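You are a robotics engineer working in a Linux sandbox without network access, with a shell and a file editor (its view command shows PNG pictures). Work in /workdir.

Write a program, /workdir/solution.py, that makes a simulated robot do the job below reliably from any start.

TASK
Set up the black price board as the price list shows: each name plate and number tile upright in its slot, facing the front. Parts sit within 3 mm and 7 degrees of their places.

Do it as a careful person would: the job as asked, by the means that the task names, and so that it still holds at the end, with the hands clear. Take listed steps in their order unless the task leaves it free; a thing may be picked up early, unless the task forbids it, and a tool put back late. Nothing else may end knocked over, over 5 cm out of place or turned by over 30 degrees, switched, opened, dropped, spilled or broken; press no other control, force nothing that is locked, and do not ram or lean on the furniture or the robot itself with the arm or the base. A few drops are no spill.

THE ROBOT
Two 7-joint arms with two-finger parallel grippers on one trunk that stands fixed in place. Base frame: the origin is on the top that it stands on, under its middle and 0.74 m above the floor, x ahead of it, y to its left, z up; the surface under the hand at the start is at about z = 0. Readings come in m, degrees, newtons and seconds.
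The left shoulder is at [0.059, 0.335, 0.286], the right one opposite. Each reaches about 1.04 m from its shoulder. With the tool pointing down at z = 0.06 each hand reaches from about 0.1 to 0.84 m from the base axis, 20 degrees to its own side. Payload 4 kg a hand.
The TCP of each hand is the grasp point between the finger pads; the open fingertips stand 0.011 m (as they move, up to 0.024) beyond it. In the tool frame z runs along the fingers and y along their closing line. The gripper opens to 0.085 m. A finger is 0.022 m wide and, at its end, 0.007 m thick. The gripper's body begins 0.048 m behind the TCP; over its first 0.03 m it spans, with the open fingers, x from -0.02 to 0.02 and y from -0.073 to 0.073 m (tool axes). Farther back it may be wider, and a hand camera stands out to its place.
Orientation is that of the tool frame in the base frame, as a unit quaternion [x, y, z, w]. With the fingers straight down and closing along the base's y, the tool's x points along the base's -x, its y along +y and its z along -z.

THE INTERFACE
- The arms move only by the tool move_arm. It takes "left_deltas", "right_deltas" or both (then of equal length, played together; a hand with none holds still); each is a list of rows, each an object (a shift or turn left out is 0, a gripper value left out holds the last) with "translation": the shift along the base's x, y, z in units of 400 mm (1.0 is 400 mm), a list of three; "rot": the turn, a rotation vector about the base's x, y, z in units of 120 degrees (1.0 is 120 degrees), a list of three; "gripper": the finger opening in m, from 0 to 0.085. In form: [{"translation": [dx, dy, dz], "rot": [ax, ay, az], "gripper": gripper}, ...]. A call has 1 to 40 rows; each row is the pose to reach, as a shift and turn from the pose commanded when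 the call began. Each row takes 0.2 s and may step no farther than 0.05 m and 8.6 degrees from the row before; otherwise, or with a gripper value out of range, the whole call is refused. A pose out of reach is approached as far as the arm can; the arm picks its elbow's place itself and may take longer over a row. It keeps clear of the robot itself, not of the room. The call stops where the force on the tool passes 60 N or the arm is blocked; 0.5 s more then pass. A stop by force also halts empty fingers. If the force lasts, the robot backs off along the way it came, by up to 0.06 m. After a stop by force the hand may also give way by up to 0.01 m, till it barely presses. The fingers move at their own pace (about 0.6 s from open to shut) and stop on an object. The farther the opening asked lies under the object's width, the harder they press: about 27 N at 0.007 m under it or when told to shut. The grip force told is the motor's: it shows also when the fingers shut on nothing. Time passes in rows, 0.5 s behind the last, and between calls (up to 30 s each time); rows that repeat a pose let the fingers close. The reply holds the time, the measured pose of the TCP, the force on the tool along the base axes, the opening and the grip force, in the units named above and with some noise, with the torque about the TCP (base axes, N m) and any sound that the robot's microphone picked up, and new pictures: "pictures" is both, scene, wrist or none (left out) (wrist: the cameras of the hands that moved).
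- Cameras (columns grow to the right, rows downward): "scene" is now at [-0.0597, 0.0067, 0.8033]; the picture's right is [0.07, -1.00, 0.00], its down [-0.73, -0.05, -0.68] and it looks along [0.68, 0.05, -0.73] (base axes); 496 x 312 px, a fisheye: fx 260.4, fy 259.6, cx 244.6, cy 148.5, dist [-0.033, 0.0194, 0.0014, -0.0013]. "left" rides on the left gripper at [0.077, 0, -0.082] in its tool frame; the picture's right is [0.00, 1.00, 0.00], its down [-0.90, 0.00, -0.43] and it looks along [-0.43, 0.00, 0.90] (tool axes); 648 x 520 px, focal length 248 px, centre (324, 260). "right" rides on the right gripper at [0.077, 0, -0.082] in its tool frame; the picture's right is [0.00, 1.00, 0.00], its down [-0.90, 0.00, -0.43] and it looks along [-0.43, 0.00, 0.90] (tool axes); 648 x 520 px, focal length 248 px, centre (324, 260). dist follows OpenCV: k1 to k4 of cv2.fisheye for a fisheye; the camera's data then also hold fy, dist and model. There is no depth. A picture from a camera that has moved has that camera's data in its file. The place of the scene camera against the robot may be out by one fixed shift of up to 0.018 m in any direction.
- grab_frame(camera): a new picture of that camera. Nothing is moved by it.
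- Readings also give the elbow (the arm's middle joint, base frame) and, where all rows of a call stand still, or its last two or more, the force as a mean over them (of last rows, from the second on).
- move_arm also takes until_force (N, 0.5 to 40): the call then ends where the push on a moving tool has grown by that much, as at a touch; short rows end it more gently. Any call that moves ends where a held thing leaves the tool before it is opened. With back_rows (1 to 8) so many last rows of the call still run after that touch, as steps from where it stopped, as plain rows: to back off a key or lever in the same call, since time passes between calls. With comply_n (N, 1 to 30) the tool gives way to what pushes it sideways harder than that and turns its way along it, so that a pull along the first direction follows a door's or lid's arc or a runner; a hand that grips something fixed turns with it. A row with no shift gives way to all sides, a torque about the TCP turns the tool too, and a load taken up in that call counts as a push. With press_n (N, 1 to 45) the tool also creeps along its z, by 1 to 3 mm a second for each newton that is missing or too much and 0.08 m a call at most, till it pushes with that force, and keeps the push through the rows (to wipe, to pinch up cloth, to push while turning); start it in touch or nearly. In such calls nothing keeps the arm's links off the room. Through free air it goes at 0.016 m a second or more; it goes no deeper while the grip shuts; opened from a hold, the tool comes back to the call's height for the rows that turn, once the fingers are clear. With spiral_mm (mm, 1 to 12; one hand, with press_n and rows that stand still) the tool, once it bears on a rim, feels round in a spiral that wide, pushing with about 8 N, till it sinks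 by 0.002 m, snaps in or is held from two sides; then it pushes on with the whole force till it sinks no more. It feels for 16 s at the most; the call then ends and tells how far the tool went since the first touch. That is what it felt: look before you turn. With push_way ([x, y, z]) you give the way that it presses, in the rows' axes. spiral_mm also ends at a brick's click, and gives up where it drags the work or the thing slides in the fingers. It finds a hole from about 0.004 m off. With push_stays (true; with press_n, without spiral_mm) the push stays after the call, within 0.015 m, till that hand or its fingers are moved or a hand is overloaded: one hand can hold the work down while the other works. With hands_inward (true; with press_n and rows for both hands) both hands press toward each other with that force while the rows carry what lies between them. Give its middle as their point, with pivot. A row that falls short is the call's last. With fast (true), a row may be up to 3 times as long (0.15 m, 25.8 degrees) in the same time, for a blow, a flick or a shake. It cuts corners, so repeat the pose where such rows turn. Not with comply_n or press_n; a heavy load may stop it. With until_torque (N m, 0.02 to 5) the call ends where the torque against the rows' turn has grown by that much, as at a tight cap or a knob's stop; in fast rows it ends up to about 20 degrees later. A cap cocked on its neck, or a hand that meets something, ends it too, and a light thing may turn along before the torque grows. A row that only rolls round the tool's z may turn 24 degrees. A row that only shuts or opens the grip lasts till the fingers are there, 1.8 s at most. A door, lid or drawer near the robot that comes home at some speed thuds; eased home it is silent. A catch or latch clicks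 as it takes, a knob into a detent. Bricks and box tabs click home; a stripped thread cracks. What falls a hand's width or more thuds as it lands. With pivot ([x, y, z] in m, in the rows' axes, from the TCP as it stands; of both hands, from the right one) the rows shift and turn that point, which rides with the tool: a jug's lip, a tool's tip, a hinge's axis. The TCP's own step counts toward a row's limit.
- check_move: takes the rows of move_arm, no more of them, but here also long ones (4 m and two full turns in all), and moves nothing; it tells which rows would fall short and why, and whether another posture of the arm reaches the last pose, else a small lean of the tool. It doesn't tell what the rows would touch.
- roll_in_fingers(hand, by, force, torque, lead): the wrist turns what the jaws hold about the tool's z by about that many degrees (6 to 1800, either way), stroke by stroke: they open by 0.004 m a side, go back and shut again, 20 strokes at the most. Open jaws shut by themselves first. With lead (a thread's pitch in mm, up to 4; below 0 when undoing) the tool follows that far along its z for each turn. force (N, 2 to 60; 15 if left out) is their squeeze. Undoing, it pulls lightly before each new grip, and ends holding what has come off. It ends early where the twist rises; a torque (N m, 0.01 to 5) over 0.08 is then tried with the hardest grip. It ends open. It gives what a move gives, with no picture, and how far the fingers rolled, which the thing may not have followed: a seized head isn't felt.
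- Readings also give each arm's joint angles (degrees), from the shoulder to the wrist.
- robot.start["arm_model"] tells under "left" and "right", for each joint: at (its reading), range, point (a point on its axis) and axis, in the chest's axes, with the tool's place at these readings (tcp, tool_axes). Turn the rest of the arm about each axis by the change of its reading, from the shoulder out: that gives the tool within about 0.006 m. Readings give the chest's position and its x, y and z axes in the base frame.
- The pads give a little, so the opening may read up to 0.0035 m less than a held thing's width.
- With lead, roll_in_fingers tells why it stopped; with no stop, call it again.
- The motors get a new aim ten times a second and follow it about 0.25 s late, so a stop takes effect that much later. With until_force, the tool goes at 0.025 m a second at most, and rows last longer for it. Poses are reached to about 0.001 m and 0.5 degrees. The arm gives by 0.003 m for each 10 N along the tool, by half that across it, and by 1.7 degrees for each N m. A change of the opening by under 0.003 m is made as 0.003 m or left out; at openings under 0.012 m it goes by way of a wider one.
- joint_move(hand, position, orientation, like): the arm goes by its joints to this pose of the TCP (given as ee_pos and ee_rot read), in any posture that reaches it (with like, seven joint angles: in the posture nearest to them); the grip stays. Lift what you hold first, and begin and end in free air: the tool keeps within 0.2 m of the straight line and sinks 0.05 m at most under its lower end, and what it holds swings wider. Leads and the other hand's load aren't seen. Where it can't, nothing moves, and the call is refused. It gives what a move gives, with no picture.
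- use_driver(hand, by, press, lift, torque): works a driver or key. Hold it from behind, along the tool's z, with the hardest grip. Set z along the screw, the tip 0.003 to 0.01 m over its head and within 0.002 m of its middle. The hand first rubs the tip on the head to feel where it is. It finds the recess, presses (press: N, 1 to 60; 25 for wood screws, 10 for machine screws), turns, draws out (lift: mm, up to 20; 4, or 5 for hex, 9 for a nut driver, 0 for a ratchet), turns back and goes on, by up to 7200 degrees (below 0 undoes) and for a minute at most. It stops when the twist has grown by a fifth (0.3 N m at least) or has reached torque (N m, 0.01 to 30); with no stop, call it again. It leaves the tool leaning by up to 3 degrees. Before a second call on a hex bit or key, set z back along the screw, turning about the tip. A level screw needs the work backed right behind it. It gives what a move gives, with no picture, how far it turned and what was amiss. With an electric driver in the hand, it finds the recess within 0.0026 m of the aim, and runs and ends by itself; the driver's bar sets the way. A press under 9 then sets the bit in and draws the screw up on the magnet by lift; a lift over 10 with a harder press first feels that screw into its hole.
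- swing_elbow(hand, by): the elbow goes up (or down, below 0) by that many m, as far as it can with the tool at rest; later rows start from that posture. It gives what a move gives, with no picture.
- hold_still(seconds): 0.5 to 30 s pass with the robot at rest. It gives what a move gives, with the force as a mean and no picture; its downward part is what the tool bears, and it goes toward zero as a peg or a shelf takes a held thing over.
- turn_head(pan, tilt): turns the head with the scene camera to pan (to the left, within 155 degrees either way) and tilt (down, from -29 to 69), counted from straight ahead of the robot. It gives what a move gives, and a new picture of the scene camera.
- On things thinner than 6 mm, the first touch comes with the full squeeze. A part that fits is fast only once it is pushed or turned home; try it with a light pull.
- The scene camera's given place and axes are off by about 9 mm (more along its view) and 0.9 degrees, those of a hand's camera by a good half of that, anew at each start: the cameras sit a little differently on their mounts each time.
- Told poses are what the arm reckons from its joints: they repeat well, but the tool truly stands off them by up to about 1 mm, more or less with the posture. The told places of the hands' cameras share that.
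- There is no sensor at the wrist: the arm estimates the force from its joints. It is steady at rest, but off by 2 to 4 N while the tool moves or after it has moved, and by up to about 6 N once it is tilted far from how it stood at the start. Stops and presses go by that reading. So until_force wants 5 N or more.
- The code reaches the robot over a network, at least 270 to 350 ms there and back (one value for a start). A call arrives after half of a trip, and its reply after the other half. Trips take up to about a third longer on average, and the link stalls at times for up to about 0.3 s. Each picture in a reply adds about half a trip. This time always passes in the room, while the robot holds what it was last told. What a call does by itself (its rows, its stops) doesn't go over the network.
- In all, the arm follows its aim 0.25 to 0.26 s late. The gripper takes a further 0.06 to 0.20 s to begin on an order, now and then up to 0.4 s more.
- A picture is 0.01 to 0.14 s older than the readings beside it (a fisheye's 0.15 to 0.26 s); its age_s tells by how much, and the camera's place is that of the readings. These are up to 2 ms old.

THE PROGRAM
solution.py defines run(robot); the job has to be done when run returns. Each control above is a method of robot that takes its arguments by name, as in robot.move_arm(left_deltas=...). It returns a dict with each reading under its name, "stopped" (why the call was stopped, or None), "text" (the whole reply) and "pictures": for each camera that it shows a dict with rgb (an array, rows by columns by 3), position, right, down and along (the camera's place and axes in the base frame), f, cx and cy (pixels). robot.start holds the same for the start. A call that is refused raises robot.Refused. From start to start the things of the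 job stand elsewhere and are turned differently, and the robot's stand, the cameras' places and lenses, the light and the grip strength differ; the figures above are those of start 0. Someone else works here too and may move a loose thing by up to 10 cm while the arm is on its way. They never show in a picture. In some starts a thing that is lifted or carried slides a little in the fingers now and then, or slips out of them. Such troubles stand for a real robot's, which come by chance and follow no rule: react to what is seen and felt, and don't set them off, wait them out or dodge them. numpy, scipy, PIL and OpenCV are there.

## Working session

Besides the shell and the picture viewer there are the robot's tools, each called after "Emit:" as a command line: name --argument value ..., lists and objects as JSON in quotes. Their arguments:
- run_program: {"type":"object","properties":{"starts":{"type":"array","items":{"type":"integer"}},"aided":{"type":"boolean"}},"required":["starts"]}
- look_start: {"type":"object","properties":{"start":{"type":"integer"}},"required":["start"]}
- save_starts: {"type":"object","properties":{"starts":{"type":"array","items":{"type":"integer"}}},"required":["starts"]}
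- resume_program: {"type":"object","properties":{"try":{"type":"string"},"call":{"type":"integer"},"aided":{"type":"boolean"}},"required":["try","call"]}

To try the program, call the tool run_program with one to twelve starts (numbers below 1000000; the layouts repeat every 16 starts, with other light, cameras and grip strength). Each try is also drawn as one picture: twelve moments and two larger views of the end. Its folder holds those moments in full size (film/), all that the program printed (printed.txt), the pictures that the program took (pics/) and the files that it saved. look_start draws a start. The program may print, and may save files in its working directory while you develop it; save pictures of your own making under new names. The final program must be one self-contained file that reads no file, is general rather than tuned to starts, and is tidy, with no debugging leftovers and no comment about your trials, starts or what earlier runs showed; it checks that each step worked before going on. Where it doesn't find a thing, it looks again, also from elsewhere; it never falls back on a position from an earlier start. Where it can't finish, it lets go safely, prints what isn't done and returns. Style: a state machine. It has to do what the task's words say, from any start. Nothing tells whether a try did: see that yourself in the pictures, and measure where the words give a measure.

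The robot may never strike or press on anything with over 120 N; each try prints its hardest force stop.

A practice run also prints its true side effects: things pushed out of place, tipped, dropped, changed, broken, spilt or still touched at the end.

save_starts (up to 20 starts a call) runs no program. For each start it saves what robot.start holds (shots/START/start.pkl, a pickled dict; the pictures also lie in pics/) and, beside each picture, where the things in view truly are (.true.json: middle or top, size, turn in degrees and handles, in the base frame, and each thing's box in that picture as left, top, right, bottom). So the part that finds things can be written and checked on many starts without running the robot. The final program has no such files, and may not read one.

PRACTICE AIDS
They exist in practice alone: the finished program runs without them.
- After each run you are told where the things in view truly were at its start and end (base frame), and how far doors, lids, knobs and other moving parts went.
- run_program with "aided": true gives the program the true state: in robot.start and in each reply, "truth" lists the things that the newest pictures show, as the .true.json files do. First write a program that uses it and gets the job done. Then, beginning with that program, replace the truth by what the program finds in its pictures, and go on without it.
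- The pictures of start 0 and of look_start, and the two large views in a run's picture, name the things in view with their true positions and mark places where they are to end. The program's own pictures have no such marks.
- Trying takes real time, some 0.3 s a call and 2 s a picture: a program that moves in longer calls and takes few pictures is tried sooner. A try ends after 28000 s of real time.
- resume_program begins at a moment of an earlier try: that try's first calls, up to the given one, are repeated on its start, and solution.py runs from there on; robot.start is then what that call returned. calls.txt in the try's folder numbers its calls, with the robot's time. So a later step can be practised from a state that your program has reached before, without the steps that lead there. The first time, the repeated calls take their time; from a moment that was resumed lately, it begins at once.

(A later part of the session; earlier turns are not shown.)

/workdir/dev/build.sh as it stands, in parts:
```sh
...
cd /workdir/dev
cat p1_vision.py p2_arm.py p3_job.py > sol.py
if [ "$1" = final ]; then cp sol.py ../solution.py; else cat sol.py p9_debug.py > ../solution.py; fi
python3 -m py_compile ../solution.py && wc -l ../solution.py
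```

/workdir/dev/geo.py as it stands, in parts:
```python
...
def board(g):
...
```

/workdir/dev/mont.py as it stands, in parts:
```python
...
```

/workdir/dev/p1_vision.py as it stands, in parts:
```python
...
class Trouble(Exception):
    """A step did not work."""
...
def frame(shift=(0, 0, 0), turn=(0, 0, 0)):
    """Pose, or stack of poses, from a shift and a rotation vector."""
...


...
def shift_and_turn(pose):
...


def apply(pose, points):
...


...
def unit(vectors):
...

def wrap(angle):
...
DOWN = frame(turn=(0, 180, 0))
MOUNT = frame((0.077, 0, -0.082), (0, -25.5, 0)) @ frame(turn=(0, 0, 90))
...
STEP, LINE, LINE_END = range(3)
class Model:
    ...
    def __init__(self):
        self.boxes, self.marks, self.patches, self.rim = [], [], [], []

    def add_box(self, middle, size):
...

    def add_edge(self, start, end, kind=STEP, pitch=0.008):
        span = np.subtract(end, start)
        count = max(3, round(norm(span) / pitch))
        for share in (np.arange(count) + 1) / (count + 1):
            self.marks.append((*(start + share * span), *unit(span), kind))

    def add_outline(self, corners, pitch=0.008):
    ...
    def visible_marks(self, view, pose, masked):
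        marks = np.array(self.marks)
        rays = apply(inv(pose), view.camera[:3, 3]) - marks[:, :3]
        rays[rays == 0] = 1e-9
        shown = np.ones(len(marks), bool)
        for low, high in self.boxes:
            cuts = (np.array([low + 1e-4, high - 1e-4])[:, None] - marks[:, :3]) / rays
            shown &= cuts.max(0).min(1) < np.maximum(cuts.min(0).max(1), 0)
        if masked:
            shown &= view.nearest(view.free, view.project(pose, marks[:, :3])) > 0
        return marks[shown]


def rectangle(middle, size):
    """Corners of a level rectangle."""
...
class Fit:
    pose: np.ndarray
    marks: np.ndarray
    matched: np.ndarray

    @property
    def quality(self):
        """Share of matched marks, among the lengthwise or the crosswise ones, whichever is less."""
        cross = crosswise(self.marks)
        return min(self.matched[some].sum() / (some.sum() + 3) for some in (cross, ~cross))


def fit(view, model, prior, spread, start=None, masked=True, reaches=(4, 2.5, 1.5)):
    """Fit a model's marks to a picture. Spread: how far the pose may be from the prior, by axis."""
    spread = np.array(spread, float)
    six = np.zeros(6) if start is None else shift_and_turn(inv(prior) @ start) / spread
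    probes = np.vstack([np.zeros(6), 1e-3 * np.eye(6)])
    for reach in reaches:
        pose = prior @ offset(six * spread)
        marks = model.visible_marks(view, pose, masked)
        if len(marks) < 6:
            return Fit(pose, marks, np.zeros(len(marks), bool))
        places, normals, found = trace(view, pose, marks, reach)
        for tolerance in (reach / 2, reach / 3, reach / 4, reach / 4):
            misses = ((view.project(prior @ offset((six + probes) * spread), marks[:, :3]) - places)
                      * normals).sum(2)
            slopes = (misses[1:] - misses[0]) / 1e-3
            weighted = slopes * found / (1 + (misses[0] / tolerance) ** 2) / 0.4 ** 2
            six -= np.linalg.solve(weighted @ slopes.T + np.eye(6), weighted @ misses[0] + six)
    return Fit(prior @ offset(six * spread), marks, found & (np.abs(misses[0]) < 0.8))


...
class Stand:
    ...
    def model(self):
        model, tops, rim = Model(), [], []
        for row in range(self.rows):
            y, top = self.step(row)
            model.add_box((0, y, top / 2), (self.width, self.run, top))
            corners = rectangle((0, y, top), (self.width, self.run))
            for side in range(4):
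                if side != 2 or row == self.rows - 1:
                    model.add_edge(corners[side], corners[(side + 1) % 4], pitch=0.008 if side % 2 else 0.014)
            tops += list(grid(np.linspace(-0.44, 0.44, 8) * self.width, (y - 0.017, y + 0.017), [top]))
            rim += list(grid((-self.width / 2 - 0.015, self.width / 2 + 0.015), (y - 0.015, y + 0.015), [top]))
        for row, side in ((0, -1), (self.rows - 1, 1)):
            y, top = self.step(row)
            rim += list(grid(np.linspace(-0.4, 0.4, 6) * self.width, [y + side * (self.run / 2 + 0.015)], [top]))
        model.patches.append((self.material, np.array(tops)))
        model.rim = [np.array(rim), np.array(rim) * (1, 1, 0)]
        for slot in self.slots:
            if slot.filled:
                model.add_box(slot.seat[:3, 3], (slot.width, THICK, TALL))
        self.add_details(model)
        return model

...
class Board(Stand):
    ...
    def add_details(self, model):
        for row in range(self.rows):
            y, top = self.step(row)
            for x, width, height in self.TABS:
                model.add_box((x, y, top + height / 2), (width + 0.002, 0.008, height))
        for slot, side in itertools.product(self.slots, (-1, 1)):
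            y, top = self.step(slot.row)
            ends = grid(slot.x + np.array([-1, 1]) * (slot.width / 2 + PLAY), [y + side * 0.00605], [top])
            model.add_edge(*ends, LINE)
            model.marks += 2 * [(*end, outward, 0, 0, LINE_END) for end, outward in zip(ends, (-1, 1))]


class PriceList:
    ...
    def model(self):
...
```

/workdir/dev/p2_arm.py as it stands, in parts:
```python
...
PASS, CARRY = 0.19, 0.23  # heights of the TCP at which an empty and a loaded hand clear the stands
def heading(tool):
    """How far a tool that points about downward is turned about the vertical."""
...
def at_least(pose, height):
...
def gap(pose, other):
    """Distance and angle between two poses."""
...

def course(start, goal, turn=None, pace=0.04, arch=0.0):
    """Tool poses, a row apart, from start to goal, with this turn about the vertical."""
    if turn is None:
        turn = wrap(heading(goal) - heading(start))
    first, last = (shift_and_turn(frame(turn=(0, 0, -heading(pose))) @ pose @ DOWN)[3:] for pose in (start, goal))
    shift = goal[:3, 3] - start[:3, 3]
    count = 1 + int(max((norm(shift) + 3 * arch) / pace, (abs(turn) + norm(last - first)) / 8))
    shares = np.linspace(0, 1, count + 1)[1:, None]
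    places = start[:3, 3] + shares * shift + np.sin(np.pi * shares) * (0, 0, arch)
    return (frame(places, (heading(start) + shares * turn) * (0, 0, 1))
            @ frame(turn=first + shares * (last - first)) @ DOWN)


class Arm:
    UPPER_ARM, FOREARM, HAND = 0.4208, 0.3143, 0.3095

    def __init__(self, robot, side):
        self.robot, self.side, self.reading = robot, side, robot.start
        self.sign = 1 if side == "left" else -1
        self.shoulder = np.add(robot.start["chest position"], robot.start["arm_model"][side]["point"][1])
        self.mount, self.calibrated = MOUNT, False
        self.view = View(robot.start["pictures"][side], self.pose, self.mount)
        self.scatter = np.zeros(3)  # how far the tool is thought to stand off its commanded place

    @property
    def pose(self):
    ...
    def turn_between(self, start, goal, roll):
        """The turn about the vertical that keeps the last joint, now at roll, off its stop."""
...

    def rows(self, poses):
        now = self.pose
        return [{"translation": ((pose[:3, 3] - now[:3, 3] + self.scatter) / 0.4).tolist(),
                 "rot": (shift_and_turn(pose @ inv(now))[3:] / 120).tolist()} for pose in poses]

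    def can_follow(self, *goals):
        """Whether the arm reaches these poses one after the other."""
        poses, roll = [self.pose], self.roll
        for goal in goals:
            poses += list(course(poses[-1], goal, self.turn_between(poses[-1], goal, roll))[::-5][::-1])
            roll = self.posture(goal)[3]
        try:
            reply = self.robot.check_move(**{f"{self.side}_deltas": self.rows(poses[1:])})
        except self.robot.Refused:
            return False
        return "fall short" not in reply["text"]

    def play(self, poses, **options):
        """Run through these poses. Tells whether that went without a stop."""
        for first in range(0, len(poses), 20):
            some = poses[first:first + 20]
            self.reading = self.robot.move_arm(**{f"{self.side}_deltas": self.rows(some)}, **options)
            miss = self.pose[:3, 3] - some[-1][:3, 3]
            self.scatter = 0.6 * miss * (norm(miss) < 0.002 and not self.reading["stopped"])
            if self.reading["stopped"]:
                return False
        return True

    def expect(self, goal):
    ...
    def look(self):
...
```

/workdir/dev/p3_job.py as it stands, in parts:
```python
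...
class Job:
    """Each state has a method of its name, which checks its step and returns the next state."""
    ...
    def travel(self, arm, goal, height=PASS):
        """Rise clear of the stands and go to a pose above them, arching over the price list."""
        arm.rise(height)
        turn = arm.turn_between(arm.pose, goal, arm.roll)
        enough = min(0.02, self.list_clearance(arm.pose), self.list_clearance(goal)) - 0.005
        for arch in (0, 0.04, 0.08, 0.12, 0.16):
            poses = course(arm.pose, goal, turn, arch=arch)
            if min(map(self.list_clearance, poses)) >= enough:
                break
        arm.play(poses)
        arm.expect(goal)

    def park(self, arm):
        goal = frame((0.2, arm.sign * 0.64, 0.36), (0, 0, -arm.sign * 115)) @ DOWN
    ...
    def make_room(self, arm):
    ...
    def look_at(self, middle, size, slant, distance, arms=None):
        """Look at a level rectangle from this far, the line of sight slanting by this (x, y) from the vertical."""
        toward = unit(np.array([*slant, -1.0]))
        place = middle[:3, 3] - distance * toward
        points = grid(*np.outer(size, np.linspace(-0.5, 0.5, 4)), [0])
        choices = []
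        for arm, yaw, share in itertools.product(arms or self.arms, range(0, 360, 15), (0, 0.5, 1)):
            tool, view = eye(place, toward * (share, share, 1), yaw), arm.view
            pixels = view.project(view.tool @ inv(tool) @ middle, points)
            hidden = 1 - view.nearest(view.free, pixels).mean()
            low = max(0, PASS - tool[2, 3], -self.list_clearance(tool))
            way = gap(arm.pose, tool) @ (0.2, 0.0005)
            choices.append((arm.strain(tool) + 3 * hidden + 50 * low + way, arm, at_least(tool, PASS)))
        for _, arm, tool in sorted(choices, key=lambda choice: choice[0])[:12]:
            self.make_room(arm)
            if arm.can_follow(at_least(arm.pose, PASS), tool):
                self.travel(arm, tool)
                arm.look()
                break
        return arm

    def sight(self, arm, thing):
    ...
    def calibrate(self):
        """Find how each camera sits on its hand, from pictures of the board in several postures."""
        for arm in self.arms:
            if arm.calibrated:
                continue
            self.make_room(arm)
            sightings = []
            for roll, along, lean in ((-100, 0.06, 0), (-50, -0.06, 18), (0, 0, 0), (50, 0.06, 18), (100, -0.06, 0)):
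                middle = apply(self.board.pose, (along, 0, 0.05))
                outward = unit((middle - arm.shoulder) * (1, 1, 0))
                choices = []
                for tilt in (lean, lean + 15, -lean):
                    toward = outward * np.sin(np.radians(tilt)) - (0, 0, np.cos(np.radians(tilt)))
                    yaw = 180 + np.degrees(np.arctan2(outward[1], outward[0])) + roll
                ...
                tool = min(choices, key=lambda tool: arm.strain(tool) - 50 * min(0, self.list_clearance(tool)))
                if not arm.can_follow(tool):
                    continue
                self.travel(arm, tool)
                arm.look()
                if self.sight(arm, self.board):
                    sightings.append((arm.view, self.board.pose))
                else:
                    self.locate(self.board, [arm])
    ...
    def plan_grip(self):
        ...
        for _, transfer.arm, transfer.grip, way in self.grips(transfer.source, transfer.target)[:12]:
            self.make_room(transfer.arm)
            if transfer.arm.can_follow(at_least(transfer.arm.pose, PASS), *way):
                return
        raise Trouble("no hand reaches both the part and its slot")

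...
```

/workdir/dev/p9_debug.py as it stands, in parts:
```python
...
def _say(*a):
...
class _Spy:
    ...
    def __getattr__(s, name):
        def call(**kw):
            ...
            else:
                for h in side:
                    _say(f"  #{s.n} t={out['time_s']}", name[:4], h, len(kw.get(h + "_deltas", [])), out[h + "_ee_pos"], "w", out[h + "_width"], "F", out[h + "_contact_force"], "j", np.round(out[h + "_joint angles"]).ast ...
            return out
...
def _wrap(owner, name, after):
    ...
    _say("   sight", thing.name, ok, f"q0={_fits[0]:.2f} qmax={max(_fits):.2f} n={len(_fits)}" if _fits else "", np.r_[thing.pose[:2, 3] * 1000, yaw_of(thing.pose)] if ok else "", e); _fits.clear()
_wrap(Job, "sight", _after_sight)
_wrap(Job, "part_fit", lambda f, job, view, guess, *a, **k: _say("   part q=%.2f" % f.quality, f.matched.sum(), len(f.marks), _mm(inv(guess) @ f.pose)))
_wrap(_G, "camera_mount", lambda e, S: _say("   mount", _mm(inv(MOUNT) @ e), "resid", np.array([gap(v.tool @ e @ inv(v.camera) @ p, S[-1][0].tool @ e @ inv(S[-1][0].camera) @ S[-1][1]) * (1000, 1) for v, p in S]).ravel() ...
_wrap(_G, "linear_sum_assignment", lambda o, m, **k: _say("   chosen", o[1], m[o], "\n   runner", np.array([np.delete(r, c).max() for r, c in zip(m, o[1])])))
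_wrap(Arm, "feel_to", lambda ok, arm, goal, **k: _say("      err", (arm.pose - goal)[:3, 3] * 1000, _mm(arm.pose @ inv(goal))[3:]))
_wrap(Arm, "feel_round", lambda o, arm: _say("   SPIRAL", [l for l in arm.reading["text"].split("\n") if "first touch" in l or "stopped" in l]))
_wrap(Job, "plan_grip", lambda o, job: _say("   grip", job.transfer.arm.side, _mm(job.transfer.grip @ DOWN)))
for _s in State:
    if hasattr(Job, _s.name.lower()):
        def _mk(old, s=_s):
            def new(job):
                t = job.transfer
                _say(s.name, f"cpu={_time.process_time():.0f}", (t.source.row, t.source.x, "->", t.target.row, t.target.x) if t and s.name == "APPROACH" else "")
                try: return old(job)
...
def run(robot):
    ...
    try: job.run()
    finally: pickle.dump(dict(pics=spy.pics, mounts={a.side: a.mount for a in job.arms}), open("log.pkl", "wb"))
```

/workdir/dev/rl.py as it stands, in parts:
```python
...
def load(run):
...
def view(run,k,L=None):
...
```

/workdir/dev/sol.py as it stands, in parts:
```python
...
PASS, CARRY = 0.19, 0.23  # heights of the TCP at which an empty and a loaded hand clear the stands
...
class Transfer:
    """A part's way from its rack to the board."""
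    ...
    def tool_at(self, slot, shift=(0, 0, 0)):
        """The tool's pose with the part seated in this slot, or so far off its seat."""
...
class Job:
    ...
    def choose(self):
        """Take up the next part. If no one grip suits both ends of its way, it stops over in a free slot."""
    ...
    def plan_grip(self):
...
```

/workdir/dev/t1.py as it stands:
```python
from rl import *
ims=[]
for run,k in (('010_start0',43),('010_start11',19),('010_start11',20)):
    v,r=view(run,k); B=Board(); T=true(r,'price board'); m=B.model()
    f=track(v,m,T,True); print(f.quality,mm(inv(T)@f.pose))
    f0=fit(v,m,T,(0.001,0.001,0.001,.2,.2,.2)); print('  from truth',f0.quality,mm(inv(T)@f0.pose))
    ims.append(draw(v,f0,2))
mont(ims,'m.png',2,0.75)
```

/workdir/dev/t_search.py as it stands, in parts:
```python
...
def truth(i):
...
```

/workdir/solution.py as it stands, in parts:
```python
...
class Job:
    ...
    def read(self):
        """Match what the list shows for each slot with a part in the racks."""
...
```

View /workdir/runs/010_start10/film.png

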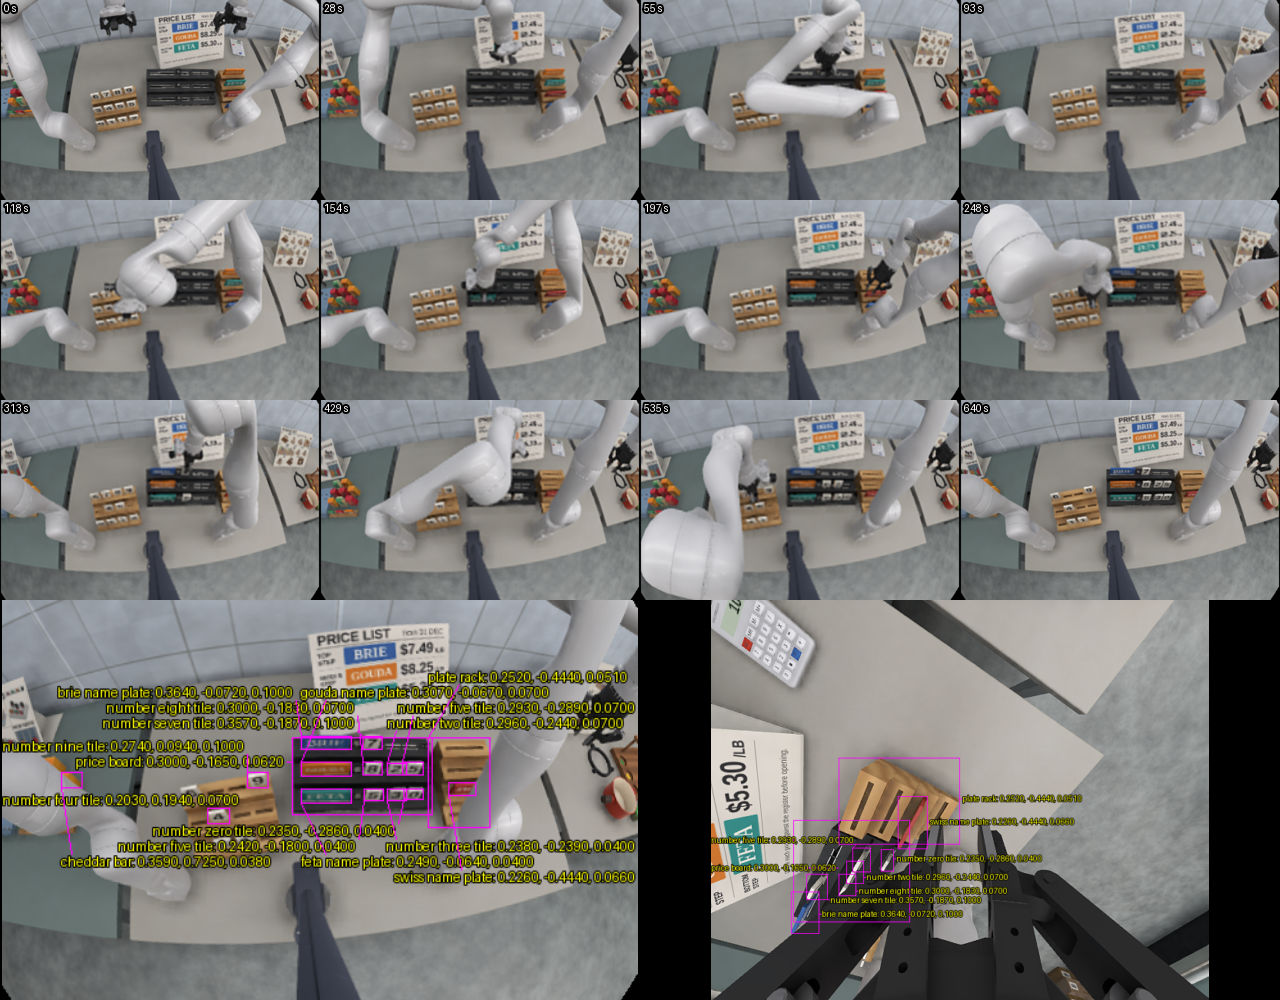

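```bash
cd /workdir/dev; python3 - <<'E'
s=open('p2_arm.py').read()
a=s.index('    @property\n    def roll(self):'); b=s.index('    def rows(self, poses):')
s=s[:a]+'''    @property
    def joints(self):
        return np.array(self.reading[f"{self.side}_joint angles"])

    def posture(self, tool):
        """The joint angles for this pose of the tool, with the elbow up."""
        x, y, z = wrist = apply(tool, (0, 0, -self.HAND)) - self.shoulder
        upper, lower = self.UPPER_ARM, self.FOREARM
        elbow = np.arccos(np.clip((wrist @ wrist - upper ** 2 - lower ** 2) / (2 * upper * lower), -1, 1))
        lean = np.arctan2(np.hypot(x, y), z) - np.arctan2(lower * np.sin(elbow), upper + lower * np.cos(elbow))
        bearing = np.arctan2(y, x)
        hand = Rotation.from_euler("ZY", (bearing, lean + elbow)).as_matrix().T @ tool[:3, :3]
        twist, bend = np.arctan2(hand[1, 2], hand[0, 2]), np.arccos(np.clip(hand[2, 2], -1, 1))
        roll = np.arctan2(-hand[2, 1], hand[2, 0])
        return np.degrees((-self.sign * bearing, lean, 0, elbow, self.sign * twist, bend, self.sign * roll))

    def strain(self, tool):
        """0 for an easy pose, about 1 for one at a limit of the arm or next to the robot's body."""
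        bearing, _, _, elbow, twist, bend, roll = np.abs(self.posture(tool))
        hand = apply(tool, [(0, 0, 0), MOUNT[:3, 3], (0, 0, -self.HAND / 2), (0, 0, -self.HAND)])
        mast = norm(hand[:, :2] - self.MAST, axis=1).min()
        excess = ((elbow - 127) / 17, (57 - elbow) / 40, (bearing - 100) / 50, (twist - 90) / 80,
                  (bend - 85) / 30, (20 - bend) / 20, (roll - 115) / 55, (0.18 - mast) / 0.05)
        return np.sum(np.maximum(excess, 0) ** 2)

'''+s[b:]
a=s.index('    def can_follow'); b=s.index('    def play(self')
s=s[:a]+'''    def swing(self, poses):
        """Follow these poses by the joints, which keeps the elbow up, in as few hops as stay close to them."""
        postures = np.array([self.joints, *map(self.posture, poses)])
        even = np.linspace(postures[0], postures[-1], len(postures))
        bends = np.abs(postures - even)[:, :6].max(1)
        if bends.max() > 4:
            via = bends.argmax()
            spin = frame(turn=(0, 0, self.sign * (even - postures)[via, 6]))
            self.swing([*poses[:via - 1], poses[via - 1] @ spin])
            self.swing(poses[via:])
            return
        self.reading = self.robot.joint_move(
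            hand=self.side, position=poses[-1][:3, 3].tolist(), like=postures[-1].tolist(),
            orientation=Rotation.from_matrix(poses[-1][:3, :3]).as_quat().tolist())
        self.scatter = np.zeros(3)
        self.expect(poses[-1])

'''+s[b:]
s=s.replace("UPPER_ARM, FOREARM, HAND = 0.4208, 0.3143, 0.3095\n","UPPER_ARM, FOREARM, HAND = 0.4208, 0.3143, 0.3095\n    MAST = (-0.07, 0)\n")
open('p2_arm.py','w').write(s)
E
cat p1_vision.py p2_arm.py > ../solution.py; cat >> ../solution.py <<'E'

def run(robot):
    np.set_printoptions(precision=3,suppress=True,linewidth=200)
    L,R=Arm(robot,"left"),Arm(robot,"right")
    def jm(arm,goal):
        t=arm.reading["time_s"]; like=arm.posture(goal)
        try:
            arm.reading=robot.joint_move(hand=arm.side,position=goal[:3,3].tolist(),orientation=Rotation.from_matrix(goal[:3,:3]).as_quat().tolist(),like=like.tolist())
            print(arm.side[0],goal[:3,3],"dt %.1f"%(arm.reading["time_s"]-t),"like",like.round().astype(int),"got",arm.joints.round().astype(int),gap(arm.pose,goal)*(1000,1),arm.reading["stopped"] or "")
        except robot.Refused as e: print(arm.side[0],goal[:3,3],"refused",e)
    P=lambda x,y,z,yaw,tilt=(0,0,0): frame((x,y,z),tilt)@frame(turn=(0,0,yaw))@DOWN
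    jm(R,P(0.2,-0.64,0.36,115)); jm(L,P(0.35,0.3,0.33,120)); print(L.reading["text"][:300].replace("\n"," | "))
    jm(L,P(0.35,0.3,0.25,120)); jm(L,P(0.35,0.3,0.25,-90)); jm(L,P(0.3,0.0,0.25,-90,(15,0,0))); jm(L,P(0.25,0.45,0.25,100)); jm(L,P(0.3,0.1,0.25,100,(0,-20,0)))
    for y in (0.15,0.05,0,-0.05,-0.15):
      for z in (0.22,0.4):
        jm(L,P(0.25,y,z,140))
        r=robot.check_move(left_deltas=L.rows([P(x,y,z,140) for x in np.arange(0.2,-0.1,-0.02)]))
        print("   ",r["text"][:260])
E

```

```text
(no output)
```

Emit:
run_program --starts '[4]' --aided true

```text
start 4: the program ran to its end; ended at 84 s after 27 calls; force stops 0; side effects: none; picture: runs/011_start4/film.png
truly, at the start (base frame, m): price board middle [0.319, 0.131, 0.062], turned -85.0 degrees; number zero tile middle [0.268, 0.602, 0.04], turned -126.0 degrees; number three tile middle [0.315, 0.568, 0.07], turned -126.0 degrees; number four tile middle [0.283, 0.524, 0.07], turned -126.0 degrees; number five tile middle [0.252, 0.481, 0.07], turned -126.0 degrees; number five tile middle [0.22, 0.437, 0.07], turned -126.0 degrees; number seven tile middle [0.33, 0.49, 0.1], turned -126.0 degrees; number eight tile middle [0.299, 0.447, 0.1], turned -126.0 degrees; number nine tile middle [0.267, 0.403, 0.1], turned -126.0 degrees; feta name plate middle [0.248, -0.164, 0.092], turned -90.0 degrees; gouda name plate middle [0.3, -0.164, 0.118], turned -90.0 degrees; brie name plate middle [0.144, -0.164, 0.04], turned -90.0 degrees; number six tile middle [0.362, 0.534, 0.1], turned -126.0 degrees; price list middle [0.589, 0.115, 0.133], turned -92.0 degrees; plate rack middle [0.222, -0.164, 0.051], turned -90.0 degrees; swiss name plate middle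 [0.196, -0.164, 0.066], turned -90.0 degrees
truly, at the end (base frame, m): price board middle [0.319, 0.131, 0.062], turned -85.0 degrees; number zero tile middle [0.268, 0.602, 0.04], turned -126.0 degrees; number three tile middle [0.315, 0.568, 0.07], turned -126.0 degrees; number four tile middle [0.283, 0.524, 0.07], turned -126.0 degrees; number five tile middle [0.252, 0.481, 0.07], turned -126.0 degrees; number five tile middle [0.22, 0.437, 0.07], turned -126.0 degrees; number seven tile middle [0.33, 0.49, 0.1], turned -126.0 degrees; number eight tile middle [0.299, 0.447, 0.1], turned -126.0 degrees; number nine tile middle [0.267, 0.403, 0.1], turned -126.0 degrees; feta name plate middle [0.248, -0.164, 0.092], turned -90.0 degrees; gouda name plate middle [0.3, -0.164, 0.118], turned -90.0 degrees; brie name plate middle [0.144, -0.164, 0.04], turned -90.0 degrees; swiss name plate middle [0.196, -0.164, 0.066], turned -90.0 degrees; plate rack middle [0.222, -0.164, 0.051], turned -90.0 degrees; fondue pot middle [0.143, -0.788, 0.041], turned -180.0 degrees
very row is in reach
l [0.25 0.15 0.4 ] dt 3.2 like [44 -7  0 96  0 91 -4] got [42 -7 -1 96  0 91 -3] [0.671 0.35 ] 
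    every row is in reach
l [0.25 0.05 0.22] dt 3.2 like [ 56  11   0 112   0  57 -16] got [ 54  10  -2 113   0  57 -16] [0.51  0.014] 
    left hand would fall short: row 10, 11, 12, 13, 14, 15, 16 (row 10: the arm would meet the robot's body; short by 0.016 m and 0.0 degrees; no clear posture reaches the last pose from here; it does with the tool turned by [-19.0, -23.0, 0.0] degrees about the b
l [0.25 0.05 0.4 ] dt 3.0 like [ 56   4   0  85   0  91 -16] got [ 53   3  -3  86   0  91 -16] [0.831 0.115] 
    left hand would fall short: row 12, 13, 14, 15, 16 (row 12: the arm would meet the robot's body; short by 0.011 m and 0.0 degrees; no clear posture reaches the last pose from here; it does with the tool turned by [-15.0, -1.0, 0.0] degrees about the base axes)
l [0.25 0.   0.22] dt 3.1 like [ 61  16   0 105   0  59 -21] got [ 58  15  -2 106   1  59 -20] [0.3   0.115] 
    left hand would fall short: row 11, 12, 13, 14, 15, 16 (row 11: the arm would meet the robot's body; short by 0.006 m and 0.0 degrees; no clear posture reaches the last pose from here; it does with the tool turned by [11.0, -10.0, 0.0] degrees about the base a
l [0.25 0.   0.4 ] dt 3.0 like [ 61  10   0  79   0  92 -21] got [ 58   9  -3  79   0  91 -20] [0.374 0.115] 
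    left hand would fall short: row 14, 15, 16 (row 14: the arm would meet the robot's body; short by 0.02 m and 0.0 degrees; no clear posture reaches the last pose from here)
l [ 0.25 -0.05  0.22] dt 3.0 like [ 64  21   0  97   0  62 -24] got [ 62  21  -1  98   1  61 -24] [0.412 0.014] 
    left hand would fall short: row 12, 13, 14, 15, 16 (row 12: the arm would meet the robot's body; short by 0.022 m and 0.0 degrees; no clear posture reaches the last pose from here; it does with the tool turned by [23.0, -19.0, 0.0] degrees about the base axes)
l [ 0.25 -0.05  0.4 ] dt 3.0 like [ 64  16   0  71   0  93 -24] got [ 62  15  -2  72   1  93 -24] [0.245 0.115] 
    left hand would fall short: row 14, 15, 16 (row 14: the arm would meet the robot's body; short by 0.016 m and 0.0 degrees; no clear posture reaches the last pose from here)
l [ 0.25 -0.15  0.22] dt 2.8 like [ 69  33   0  78   0  69 -29] got [ 68  32  -1  79   1  69 -29] [0.458 0.115] 
    every row is in reach
l [ 0.25 -0.15  0.4 ] dt 3.1 like [ 69  30   0  49   0 101 -29] got [ 68  29  -2  50   1 100 -29] [0.781 0.115] 
    every row is in reach
```

```bash
cd /workdir; head -12 runs/011_start4/printed.txt | cut -c1-330
```

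```text
r [ 0.2  -0.64  0.36] dt 7.5 like [-66   3   0  94   0  83   1] got [-61   4   5  93   0  84   1] [0.469 0.272] 
l [0.35 0.3  0.33] dt 19.3 like [  7  -2   0 104   0  78  53] got [ 10  -2   5 104   0  78  54] [0.224 0.193] 
time_s: 19.3 | left_ee_pos: [0.35, 0.2998, 0.3301] | left_ee_rot: [0.867, -0.499, 0.0, 0.001] | left_contact_force: [-0.2, 2.6, 0.0] | left_torque: [-0.52, -0.07, 0.01] | left_width: 0.085 | left_gripper_force: 0.0 | left_joint angles: [10.4, -2.2, 4.6, 104.4, 0.1, 77.8, 54.1] | left_elbow: [0.045, 0.3383, 0.706] | r
l [0.35 0.3  0.25] dt 1.8 like [  7   2   0 116   0  62  53] got [ 10   2   4 116   0  62  54] [0.412 0.224] 
l [0.35 0.3  0.25] dt 8.6 like [  7   2   0 116   0  62 -97] got [ 12   2   7 116   0  62 -95] [0.648 0.14 ] 
l [0.3  0.   0.25] dt 3.8 like [  60   26    0   85    8   82 -152] got [  59   26    0   86    8   81 -152] [0.539 0.336] 
l [0.25 0.45 0.25] dt 14.3 like [-31  -8   0 125   0  63 111] got [-28  -8   4 125   0  63 112] [0.5   0.181] 
l [0.3  0.1  0.25] dt 6.3 like [ 60   0   0 121  23  50   6] got [ 33   1 -26 121  23  50   7] [0.548 0.164] 
l [0.25 0.15 0.22] dt 2.3 like [ 44   1   0 124   0  56  -4] got [ 25   1 -18 124   0  56  -3] [0.283 0.257] 
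    every row is in reach
l [0.25 0.15 0.4 ] dt 3.2 like [44 -7  0 96  0 91 -4] got [42 -7 -1 96  0 91 -3] [0.671 0.35 ] 
    every row is in reach
```

```bash
cd /workdir/dev; python3 - <<'E'
s=open('p2_arm.py').read()
s=s.replace('''        postures = np.array([self.joints, *map(self.posture, poses)])
''','''        postures = np.array([self.posture(pose) for pose in (self.pose, *poses)])
        postures[0, 6] = self.roll
''')
s=s.replace('''    def joints(self):
        return np.array(self.reading[f"{self.side}_joint angles"])''','''    def roll(self):
        return self.reading[f"{self.side}_joint angles"][6]''')
a=s.index('def course('); b=s.index('class Arm')
s=s[:a]+'''def course(start, goal, pace=0.04, arch=0.0):
    """Tool poses, a row apart, from start to goal."""
    turn = wrap(heading(goal) - heading(start))
    first, last = (shift_and_turn(frame(turn=(0, 0, -heading(pose))) @ pose @ DOWN)[3:] for pose in (start, goal))
    shift = goal[:3, 3] - start[:3, 3]
    count = 1 + int(max((norm(shift) + 3 * arch) / pace, (abs(turn) + norm(last - first)) / 8))
    shares = np.linspace(0, 1, count + 1)[1:, None]
    places = start[:3, 3] + shares * shift + np.sin(np.pi * shares) * (0, 0, arch)
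    return (frame(places, (heading(start) + shares * turn) * (0, 0, 1))
            @ frame(turn=first + shares * (last - first)) @ DOWN)


'''+s[b:]
s=s.replace('''        for first in range(0, len(poses), 20):
            some = poses[first:first + 20]
            self.reading = self.robot.move_arm(**{f"{self.side}_deltas": self.rows(some)}, **options)
            miss = self.pose[:3, 3] - some[-1][:3, 3]
            self.scatter = 0.6 * miss * (norm(miss) < 0.002 and not self.reading["stopped"])
            if self.reading["stopped"]:
                return False
        return True
''','''        self.reading = self.robot.move_arm(**{f"{self.side}_deltas": self.rows(poses)}, **options)
        miss = self.pose[:3, 3] - poses[-1][:3, 3]
        self.scatter = 0.6 * miss * (norm(miss) < 0.002 and not self.reading["stopped"])
        return not self.reading["stopped"]
''')
open('p2_arm.py','w').write(s)

s=open('p1_vision.py').read()
s=s.replace('''        self.boxes, self.marks, self.patches, self.rim = [], [], [], []
''','''        self.boxes, self.marks, self.blind_sides, self.patches, self.rim = [], [], [], [], []
''')
s=s.replace('''    def add_edge(self, start, end, kind=STEP, pitch=0.008):
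        span = np.subtract(end, start)
        count = max(3, round(norm(span) / pitch))
        for share in (np.arange(count) + 1) / (count + 1):
            self.marks.append((*(start + share * span), *unit(span), kind))
''','''    def add_mark(self, place, direction, kind=STEP, blind_side=(0, 0, 0)):
        """A point on an edge or line; it does not show to a camera on its blind side."""
        self.marks.append((*place, *direction, kind))
        self.blind_sides.append(blind_side)

    def add_edge(self, start, end, pitch=0.008, **traits):
        span = np.subtract(end, start)
        count = max(3, round(norm(span) / pitch))
        for share in (np.arange(count) + 1) / (count + 1):
            self.add_mark(start + share * span, unit(span), **traits)
''')
s=s.replace('''        shown = np.ones(len(marks), bool)
''','''        shown = (rays * self.blind_sides).sum(1) <= 0
''')
s=s.replace('''            corners = rectangle((0, y, top), (self.width, self.run))
            for side in range(4):
                if side != 2 or row == self.rows - 1:
                    model.add_edge(corners[side], corners[(side + 1) % 4], pitch=0.008 if side % 2 else 0.014)
''','''            corners = rectangle((0, y, top), (self.width, self.run))
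            model.add_edge(*corners[:2], 0.014)
            if row == self.rows - 1:
                model.add_edge(*corners[2:], 0.014)
            for end, outward in ((corners[[0, 3]], -1), (corners[[1, 2]], 1)):
                model.add_edge(*end, blind_side=(outward * (self.material == "black"), 0, 0))
                model.add_edge(*end * (1, 1, 0))
''')
s=s.replace('''            model.add_edge(*ends, LINE)
            model.marks += 2 * [(*end, outward, 0, 0, LINE_END) for end, outward in zip(ends, (-1, 1))]
''','''            model.add_edge(*ends, kind=LINE)
            for end, outward in 2 * list(zip(ends, (-1, 1))):
                model.add_mark(end, (outward, 0, 0), LINE_END)
''')
open('p1_vision.py','w').write(s)

s=open('p3_job.py').read()
s=s.replace('''        turn = arm.turn_between(arm.pose, goal, arm.roll)
''','')
s=s.replace("course(arm.pose, goal, turn, arch=arch)","course(arm.pose, goal, arch=arch)")
s=s.replace('''        arm.play(poses)
        arm.expect(goal)

    def park''','''        arm.swing(poses)

    def visit(self, arm, goal):
        """Take a picture from a pose. Tells whether the arm could get there."""
        self.make_room(arm)
        try:
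            self.travel(arm, goal)
        except self.robot.Refused:
            return False
        arm.look()
        return True

    def park''')
s=s.replace('''            self.make_room(arm)
            if arm.can_follow(at_least(arm.pose, PASS), tool):
                self.travel(arm, tool)
                arm.look()
                break
        return arm
''','''            if self.visit(arm, tool):
                return arm
        raise Trouble("no hand gets to where it should look from")
''')
s=s.replace('''            self.make_room(arm)
            sightings = []
''','''            sightings = []
''')
s=s.replace('''                if not arm.can_follow(tool):
                    continue
                self.travel(arm, tool)
                arm.look()
''','''                if arm.strain(tool) > 1 or not self.visit(arm, tool):
                    continue
''')
s=s.replace('''            self.make_room(transfer.arm)
            if transfer.arm.can_follow(at_least(transfer.arm.pose, PASS), *way):
                return
''','''            self.make_room(transfer.arm)
            return
''')
open('p3_job.py','w').write(s)

s=open('p9_debug.py').read()
s=s.replace('''                for h in side:
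                    _say(''','''                for h in side:
                    _say(''')
s=s.replace('''_wrap(Job, "sight", _after_sight)''','''_wrap(Job, "sight", _after_sight)
_tools, _sights, _state = [], [], [""]
_wrap(Arm, "look", lambda v, arm: _tools.append(v.tool))
_old_sight = Job.sight
def _sight(job, arm, thing):
    if _tools and arm.view.tool is _tools[-1]:
        _sights.append(dict(k=len(_tools), state=_state[0], name=thing.name, prior=thing.pose, calibrated=arm.calibrated, mount=inv(arm.view.tool) @ arm.view.camera, free=np.packbits(arm.view.free), filled=[s.filled for s in getattr(thing, "slots", [])]))
    return _old_sight(job, arm, thing)
Job.sight = _sight''')
s=s.replace("                t = job.transfer\n","                t = job.transfer; _state[0] = s.name\n")
s=s.replace("dict(pics=spy.pics,","dict(pics=spy.pics, tools=_tools, sights=_sights,")
open('p9_debug.py','w').write(s)
E
./build.sh; python3 t1.py; cat t_plan.py
```

```text
1146 ../solution.py
0.8269230769230769 [-1.1  -1.31  0.78 -0.04  0.27  0.22]
  from truth 0.8269230769230769 [-1.09 -1.13  0.64  0.01  0.22  0.17]
0.8461538461538461 [ 0.86  0.18  0.46 -0.13  0.    0.29]
  from truth 0.8376068376068376 [ 0.85  0.1   0.38 -0.14  0.01  0.26]
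0.9186046511627907 [ 1.11  0.49  0.57 -0.15 -0.04  0.29]
  from truth 0.9186046511627907 [ 1.11  0.41  0.52 -0.16 -0.04  0.26]
import pickle,json
from sol import *
from t_search import truth
np.set_printoptions(precision=2,suppress=True,linewidth=200)
class R:
    class Refused(Exception): pass
for i in range(16):
    R.start=pickle.load(open(f'/workdir/shots/{i}/start.pkl','rb')); T=truth(i); job=Job(R)
    if i==0: print([ (a.posture(a.pose),a.roll) for a in job.arms])
    for th in job.things: th.pose=T.get(th.name)
    job.make_room=lambda arm:None
    for a in job.arms: a.can_follow=lambda *g:True
    B=job.board.slots; N=job.number_rack.slots; P=job.plate_rack.slots; line=f'{i:2d}'
    job.queue=[Transfer(s,t) for s,t in[(P[2],B[0]),(P[3],B[4]),(P[0],B[8]),(N[6],B[1]),(N[4],B[2]),(N[0],B[3]),(N[10],B[5]),(N[3],B[6]),(N[7],B[7]),(N[9],B[9]),(N[5],B[10]),(N[11],B[11])]]
    while job.queue:
        job.choose(); tr=job.transfer; s,t=tr.source,tr.target; job.plan_grip(); g=tr.grip; s.filled=False; t.filled=True
        pick,place=tr.tool_at(s),tr.tool_at(t); way=[pick,at_least(pick,CARRY),at_least(place,CARRY),place]
        side=(g@MOUNT)[0,3]>0; lean=np.degrees(np.arcsin(-g[0,2]))*(1 if side else -1)
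        cl=min(map(job.list_clearance,course(way[1],way[2]))) if job.price_list.pose is not None else 1
        line+=f" {tr.arm.side[0]}{'+' if side else '-'}{lean:3.0f}/{max(map(tr.arm.strain,way)):.1f}{'!' if cl<.0 else ' '}"
    print(line)
```

```bash
cd /workdir/dev; cat > t_plan.py <<'E'
import pickle,json
from sol import *
from t_search import truth
np.set_printoptions(precision=2,suppress=True,linewidth=200)
def fk(arm,j):
    s=arm.sign; Z=lambda a:frame(turn=(0,0,a)); Y=lambda a:frame(turn=(0,a,0)); T=lambda d:frame((0,0,d))
    return frame(arm.shoulder)@Z(-s*j[0])@Y(j[1])@T(arm.UPPER_ARM)@Y(j[3])@T(arm.FOREARM)@Z(s*j[4])@Y(j[5])@T(arm.HAND)@Z(s*j[6]+180)
class R:
    class Refused(Exception): pass
    def joint_move(s,hand,position,orientation,like):
        arm=[a for a in job.arms if a.side==hand][0]; j0=arm.posture(arm.pose); j0[6]=arm.roll
        path=[fk(arm,j) for j in np.linspace(j0,like,12)]
        assert abs(like[6])<175.5,like
        sink=min(path[0][2,3],path[-1][2,3])-min(p[2,3] for p in path)
        st.append((sink,min(map(job.list_clearance,path)),np.abs(like-j0).max(),max(map(arm.strain,path))))
        return s.at(arm,position,orientation,like)
    def at(s,arm,p,q,j): return {f'{arm.side}_ee_pos':p,f'{arm.side}_ee_rot':q,f'{arm.side}_joint angles':list(j)}
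def put(arm,pose): arm.reading=r.at(arm,pose[:3,3],Rotation.from_matrix(pose[:3,:3]).as_quat(),arm.posture(pose))
for i in range(16):
    r=R(); r.start=pickle.load(open(f'/workdir/shots/{i}/start.pkl','rb')); T=truth(i); job=Job(r); st=[]
    for th in job.things: th.pose=T.get(th.name)
    B=job.board.slots; N=job.number_rack.slots; P=job.plate_rack.slots; line=f'{i:2d}'
    job.queue=[Transfer(s,t) for s,t in[(P[2],B[0]),(P[3],B[4]),(P[0],B[8]),(N[6],B[1]),(N[4],B[2]),(N[0],B[3]),(N[10],B[5]),(N[3],B[6]),(N[7],B[7]),(N[9],B[9]),(N[5],B[10]),(N[11],B[11])]]
    while job.queue:
        job.choose(); tr=job.transfer; s,t=tr.source,tr.target; job.plan_grip(); g=tr.grip; s.filled=False; t.filled=True
        pick,place=tr.tool_at(s),tr.tool_at(t); way=[pick,at_least(pick,CARRY),at_least(place,CARRY),place]
        job.travel(tr.arm,at_least(pick,PASS)); put(tr.arm,way[1]); job.travel(tr.arm,way[2],CARRY); put(tr.arm,at_least(place,PASS))
        side=(g@MOUNT)[0,3]>0; lean=np.degrees(np.arcsin(-g[0,2]))*(1 if side else -1)
        line+=f" {tr.arm.side[0]}{'+' if side else '-'}{lean:.0f}/{max(map(tr.arm.strain,way)):.1f}"
    st=np.array(st); print(line,'\n     hops',len(st),'sink %.3f list %.3f time %.0f strain %.1f'%(st[:,0].max(),st[:,1].min(),(st[:,2]/18+1).sum(),st[:,3].max()))
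E
python3 t_plan.py
```

```text
 0 r-0/0.0 r-0/0.0 r+16/0.2 r-0/0.1 r--8/0.6 r-0/0.4 l+8/0.0 l+8/0.1 l+0/0.1 l+8/0.1 r--8/0.1 r--8/0.1 
     hops 72 sink 0.001 list 0.020 time 203 strain 0.6
 1 r-0/0.0 r-0/0.0 l-24/0.3 r-0/0.2 l+-8/0.7 r--16/0.2 l+0/0.0 l+8/0.1 r-0/0.1 r-8/0.2 l+0/0.1 r--16/0.0 r-0/0.0 
     hops 120 sink 0.000 list 0.040 time 328 strain 0.3
 2 r-0/0.1 r-0/0.0 r+24/0.3 l+8/0.1 l+-8/0.1 l-24/0.4 l+0/0.0 r-0/0.1 l+0/0.0 l+0/0.0 l+0/0.2 l+0/0.0 
     hops 85 sink 0.004 list -0.144 time 234 strain 1.0
 3 r+16/0.4 r-0/0.1 r+24/0.2 l+8/0.0 l+16/0.2 r--8/0.1 l+0/0.0 l+0/0.0 l+8/0.0 l+0/0.0 l+0/0.0 r--8/0.1 r-0/0.0 
     hops 96 sink 0.004 list -0.006 time 272 strain 0.3
 4 r-8/0.1 r-0/0.0 l+0/0.0 l-8/0.4 l-8/0.2 l-16/0.2 l-8/0.0 l-24/0.1 l-24/0.0 l-8/0.0 l-8/0.0 l-16/0.0 
     hops 70 sink 0.005 list 0.088 time 229 strain 0.6
 5 r-8/0.1 r-0/0.0 l+0/0.0 l+8/0.0 l+0/0.0 l+8/0.0 l+0/0.0 l+0/0.1 l+0/0.0 l+0/0.0 l+0/0.0 l+0/0.0 
     hops 78 sink 0.000 list -0.011 time 204 strain 0.2
 6 r+8/0.2 r+8/0.0 r+16/0.0 l+0/0.0 l+0/0.6 r-0/0.0 l+-16/0.0 l+0/0.0 l+-8/0.1 r+0/0.2 r-0/0.0 r-0/0.0 r-0/0.0 
     hops 96 sink 0.001 list -0.025 time 267 strain 0.5
 7 l+0/0.3 l+0/0.1 l+-8/0.1 r--16/0.1 l+-8/0.2 l-24/0.2 l+0/0.0 r--8/0.0 r--8/0.1 l+0/0.0 l+-8/0.4 l+0/0.0 
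     hops 94 sink 0.003 list -0.143 time 259 strain 1.3
 8 r+0/0.5 r+8/0.1 r+16/0.0 l+8/0.1 r-0/0.0 l+-8/0.0 r-0/0.0 l+-8/0.1 l+0/0.0 l+0/0.4 l+-8/0.3 r-0/0.0 r-8/0.0 r-8/0.1 
     hops 116 sink 0.001 list 0.025 time 326 strain 0.6
 9 r-0/0.0 r-0/0.0 r+24/0.3 l+0/0.2 l+0/0.0 l+-8/0.6 l+0/0.0 r-8/0.0 l+0/0.1 l+0/0.0 l+-8/0.1 l+-8/0.0 
     hops 80 sink 0.006 list 0.021 time 230 strain 1.0
10 r+8/0.3 r-0/0.0 r+24/0.5 l+8/0.1 r-0/0.0 l+0/0.0 r-0/0.0 l+-8/0.0 l+0/0.1 l+0/0.3 l+-8/0.4 r-0/0.0 r-0/0.0 r-0/0.0 
     hops 109 sink 0.002 list 0.063 time 314 strain 0.2
11 r+8/0.0 l+0/0.0 r+16/0.3 r+24/0.2 l-0/0.0 l+8/0.0 l+16/0.5 l-0/0.0 l+0/0.0 l+0/0.0 l-0/0.0 l+0/0.0 l+0/0.0 
     hops 67 sink 0.000 list 0.058 time 259 strain 0.5
12 r+8/0.1 r-8/0.1 r+0/0.4 r+16/0.2 l+8/0.0 l+8/0.6 r-8/0.1 l+-8/0.0 l+0/0.0 l+0/0.1 l+-8/0.1 l+0/0.0 l+0/0.4 l+-16/0.0 
     hops 98 sink 0.002 list 0.074 time 273 strain 1.3
13 r-0/0.0 r-0/0.0 r+16/0.3 l+0/0.0 l+0/0.0 l+0/0.2 l+0/0.0 l+0/0.0 l+-8/0.0 l+0/0.0 l+0/0.0 l+-8/0.0 
     hops 58 sink 0.001 list 0.045 time 163 strain 0.5
14 r-0/0.0 r-0/0.0 l-24/0.2 r--8/0.0 r--16/0.4 r--8/0.4 l+0/0.0 r-0/0.0 r-0/0.0 l+8/0.0 r--8/0.1 r--8/0.0 
     hops 97 sink 0.000 list 0.054 time 255 strain 0.3
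15 r-0/0.1 r-0/0.0 r+24/0.2 r-8/0.0 r-0/0.5 r-0/0.6 r-0/0.0 r-0/0.0 r-0/0.0 r-0/0.0 r-0/0.0 r-0/0.0 
     hops 65 sink 0.002 list 0.061 time 172 strain 1.3
```

```bash
cd /workdir/dev; sed -e 's/^        return s.at(arm,position,orientation,like)/        if st[-1][1]<-0.005 or st[-1][3]>0.9: print("   ",i,hand,path[0][:3,3],path[-1][:3,3],"%.3f %.1f"%(st[-1][1],st[-1][3]),"list",job.price_list.pose[:2,3],round(yaw_of(job.price_list.pose)),j0.round(),np.round(like))\n&/' t_plan.py | sed 's/print(line.*$/pass/' > t_plan2.py; python3 t_plan2.py | cut -c1-220
```

```text
Traceback (most recent call last):
  File "/workdir/dev/t_plan2.py", line 28, in <module>
    job.travel(tr.arm,at_least(pick,PASS)); put(tr.arm,way[1]); job.travel(tr.arm,way[2],CARRY); put(tr.arm,at_least(place,PASS))
    ~~~~~~~~~~^^^^^^^^^^^^^^^^^^^^^^^^^^^^
  File "/workdir/dev/sol.py", line 773, in travel
    arm.swing(poses)
    ~~~~~~~~~^^^^^^^
  File "/workdir/dev/sol.py", line 621, in swing
    self.swing([*poses[:via - 1], poses[via - 1] @ spin])
    ~~~~~~~~~~^^^^^^^^^^^^^^^^^^^^^^^^^^^^^^^^^^^^^^^^^^^
  File "/workdir/dev/sol.py", line 624, in swing
    self.reading = self.robot.joint_move(
                   ~~~~~~~~~~~~~~~~~~~~~^
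  File "/workdir/dev/t_plan2.py", line 16, in joint_move
    if st[-1][1]<-0.005 or st[-1][3]>0.9: print("   ",i,hand,path[0][:3,3],path[-1][:3,3],"%.3f %.1f"%(st[-1][1],st[-1][3]),"list",job.price_list.pose[:2,3],round(yaw_of(job.price_list.pose)),j0.round(),np.round(like))
                                                                                                                                   ~~~~~~~~~~~~~~~~~~~^^^^^^
TypeError: 'NoneType' object is not subscriptable
```

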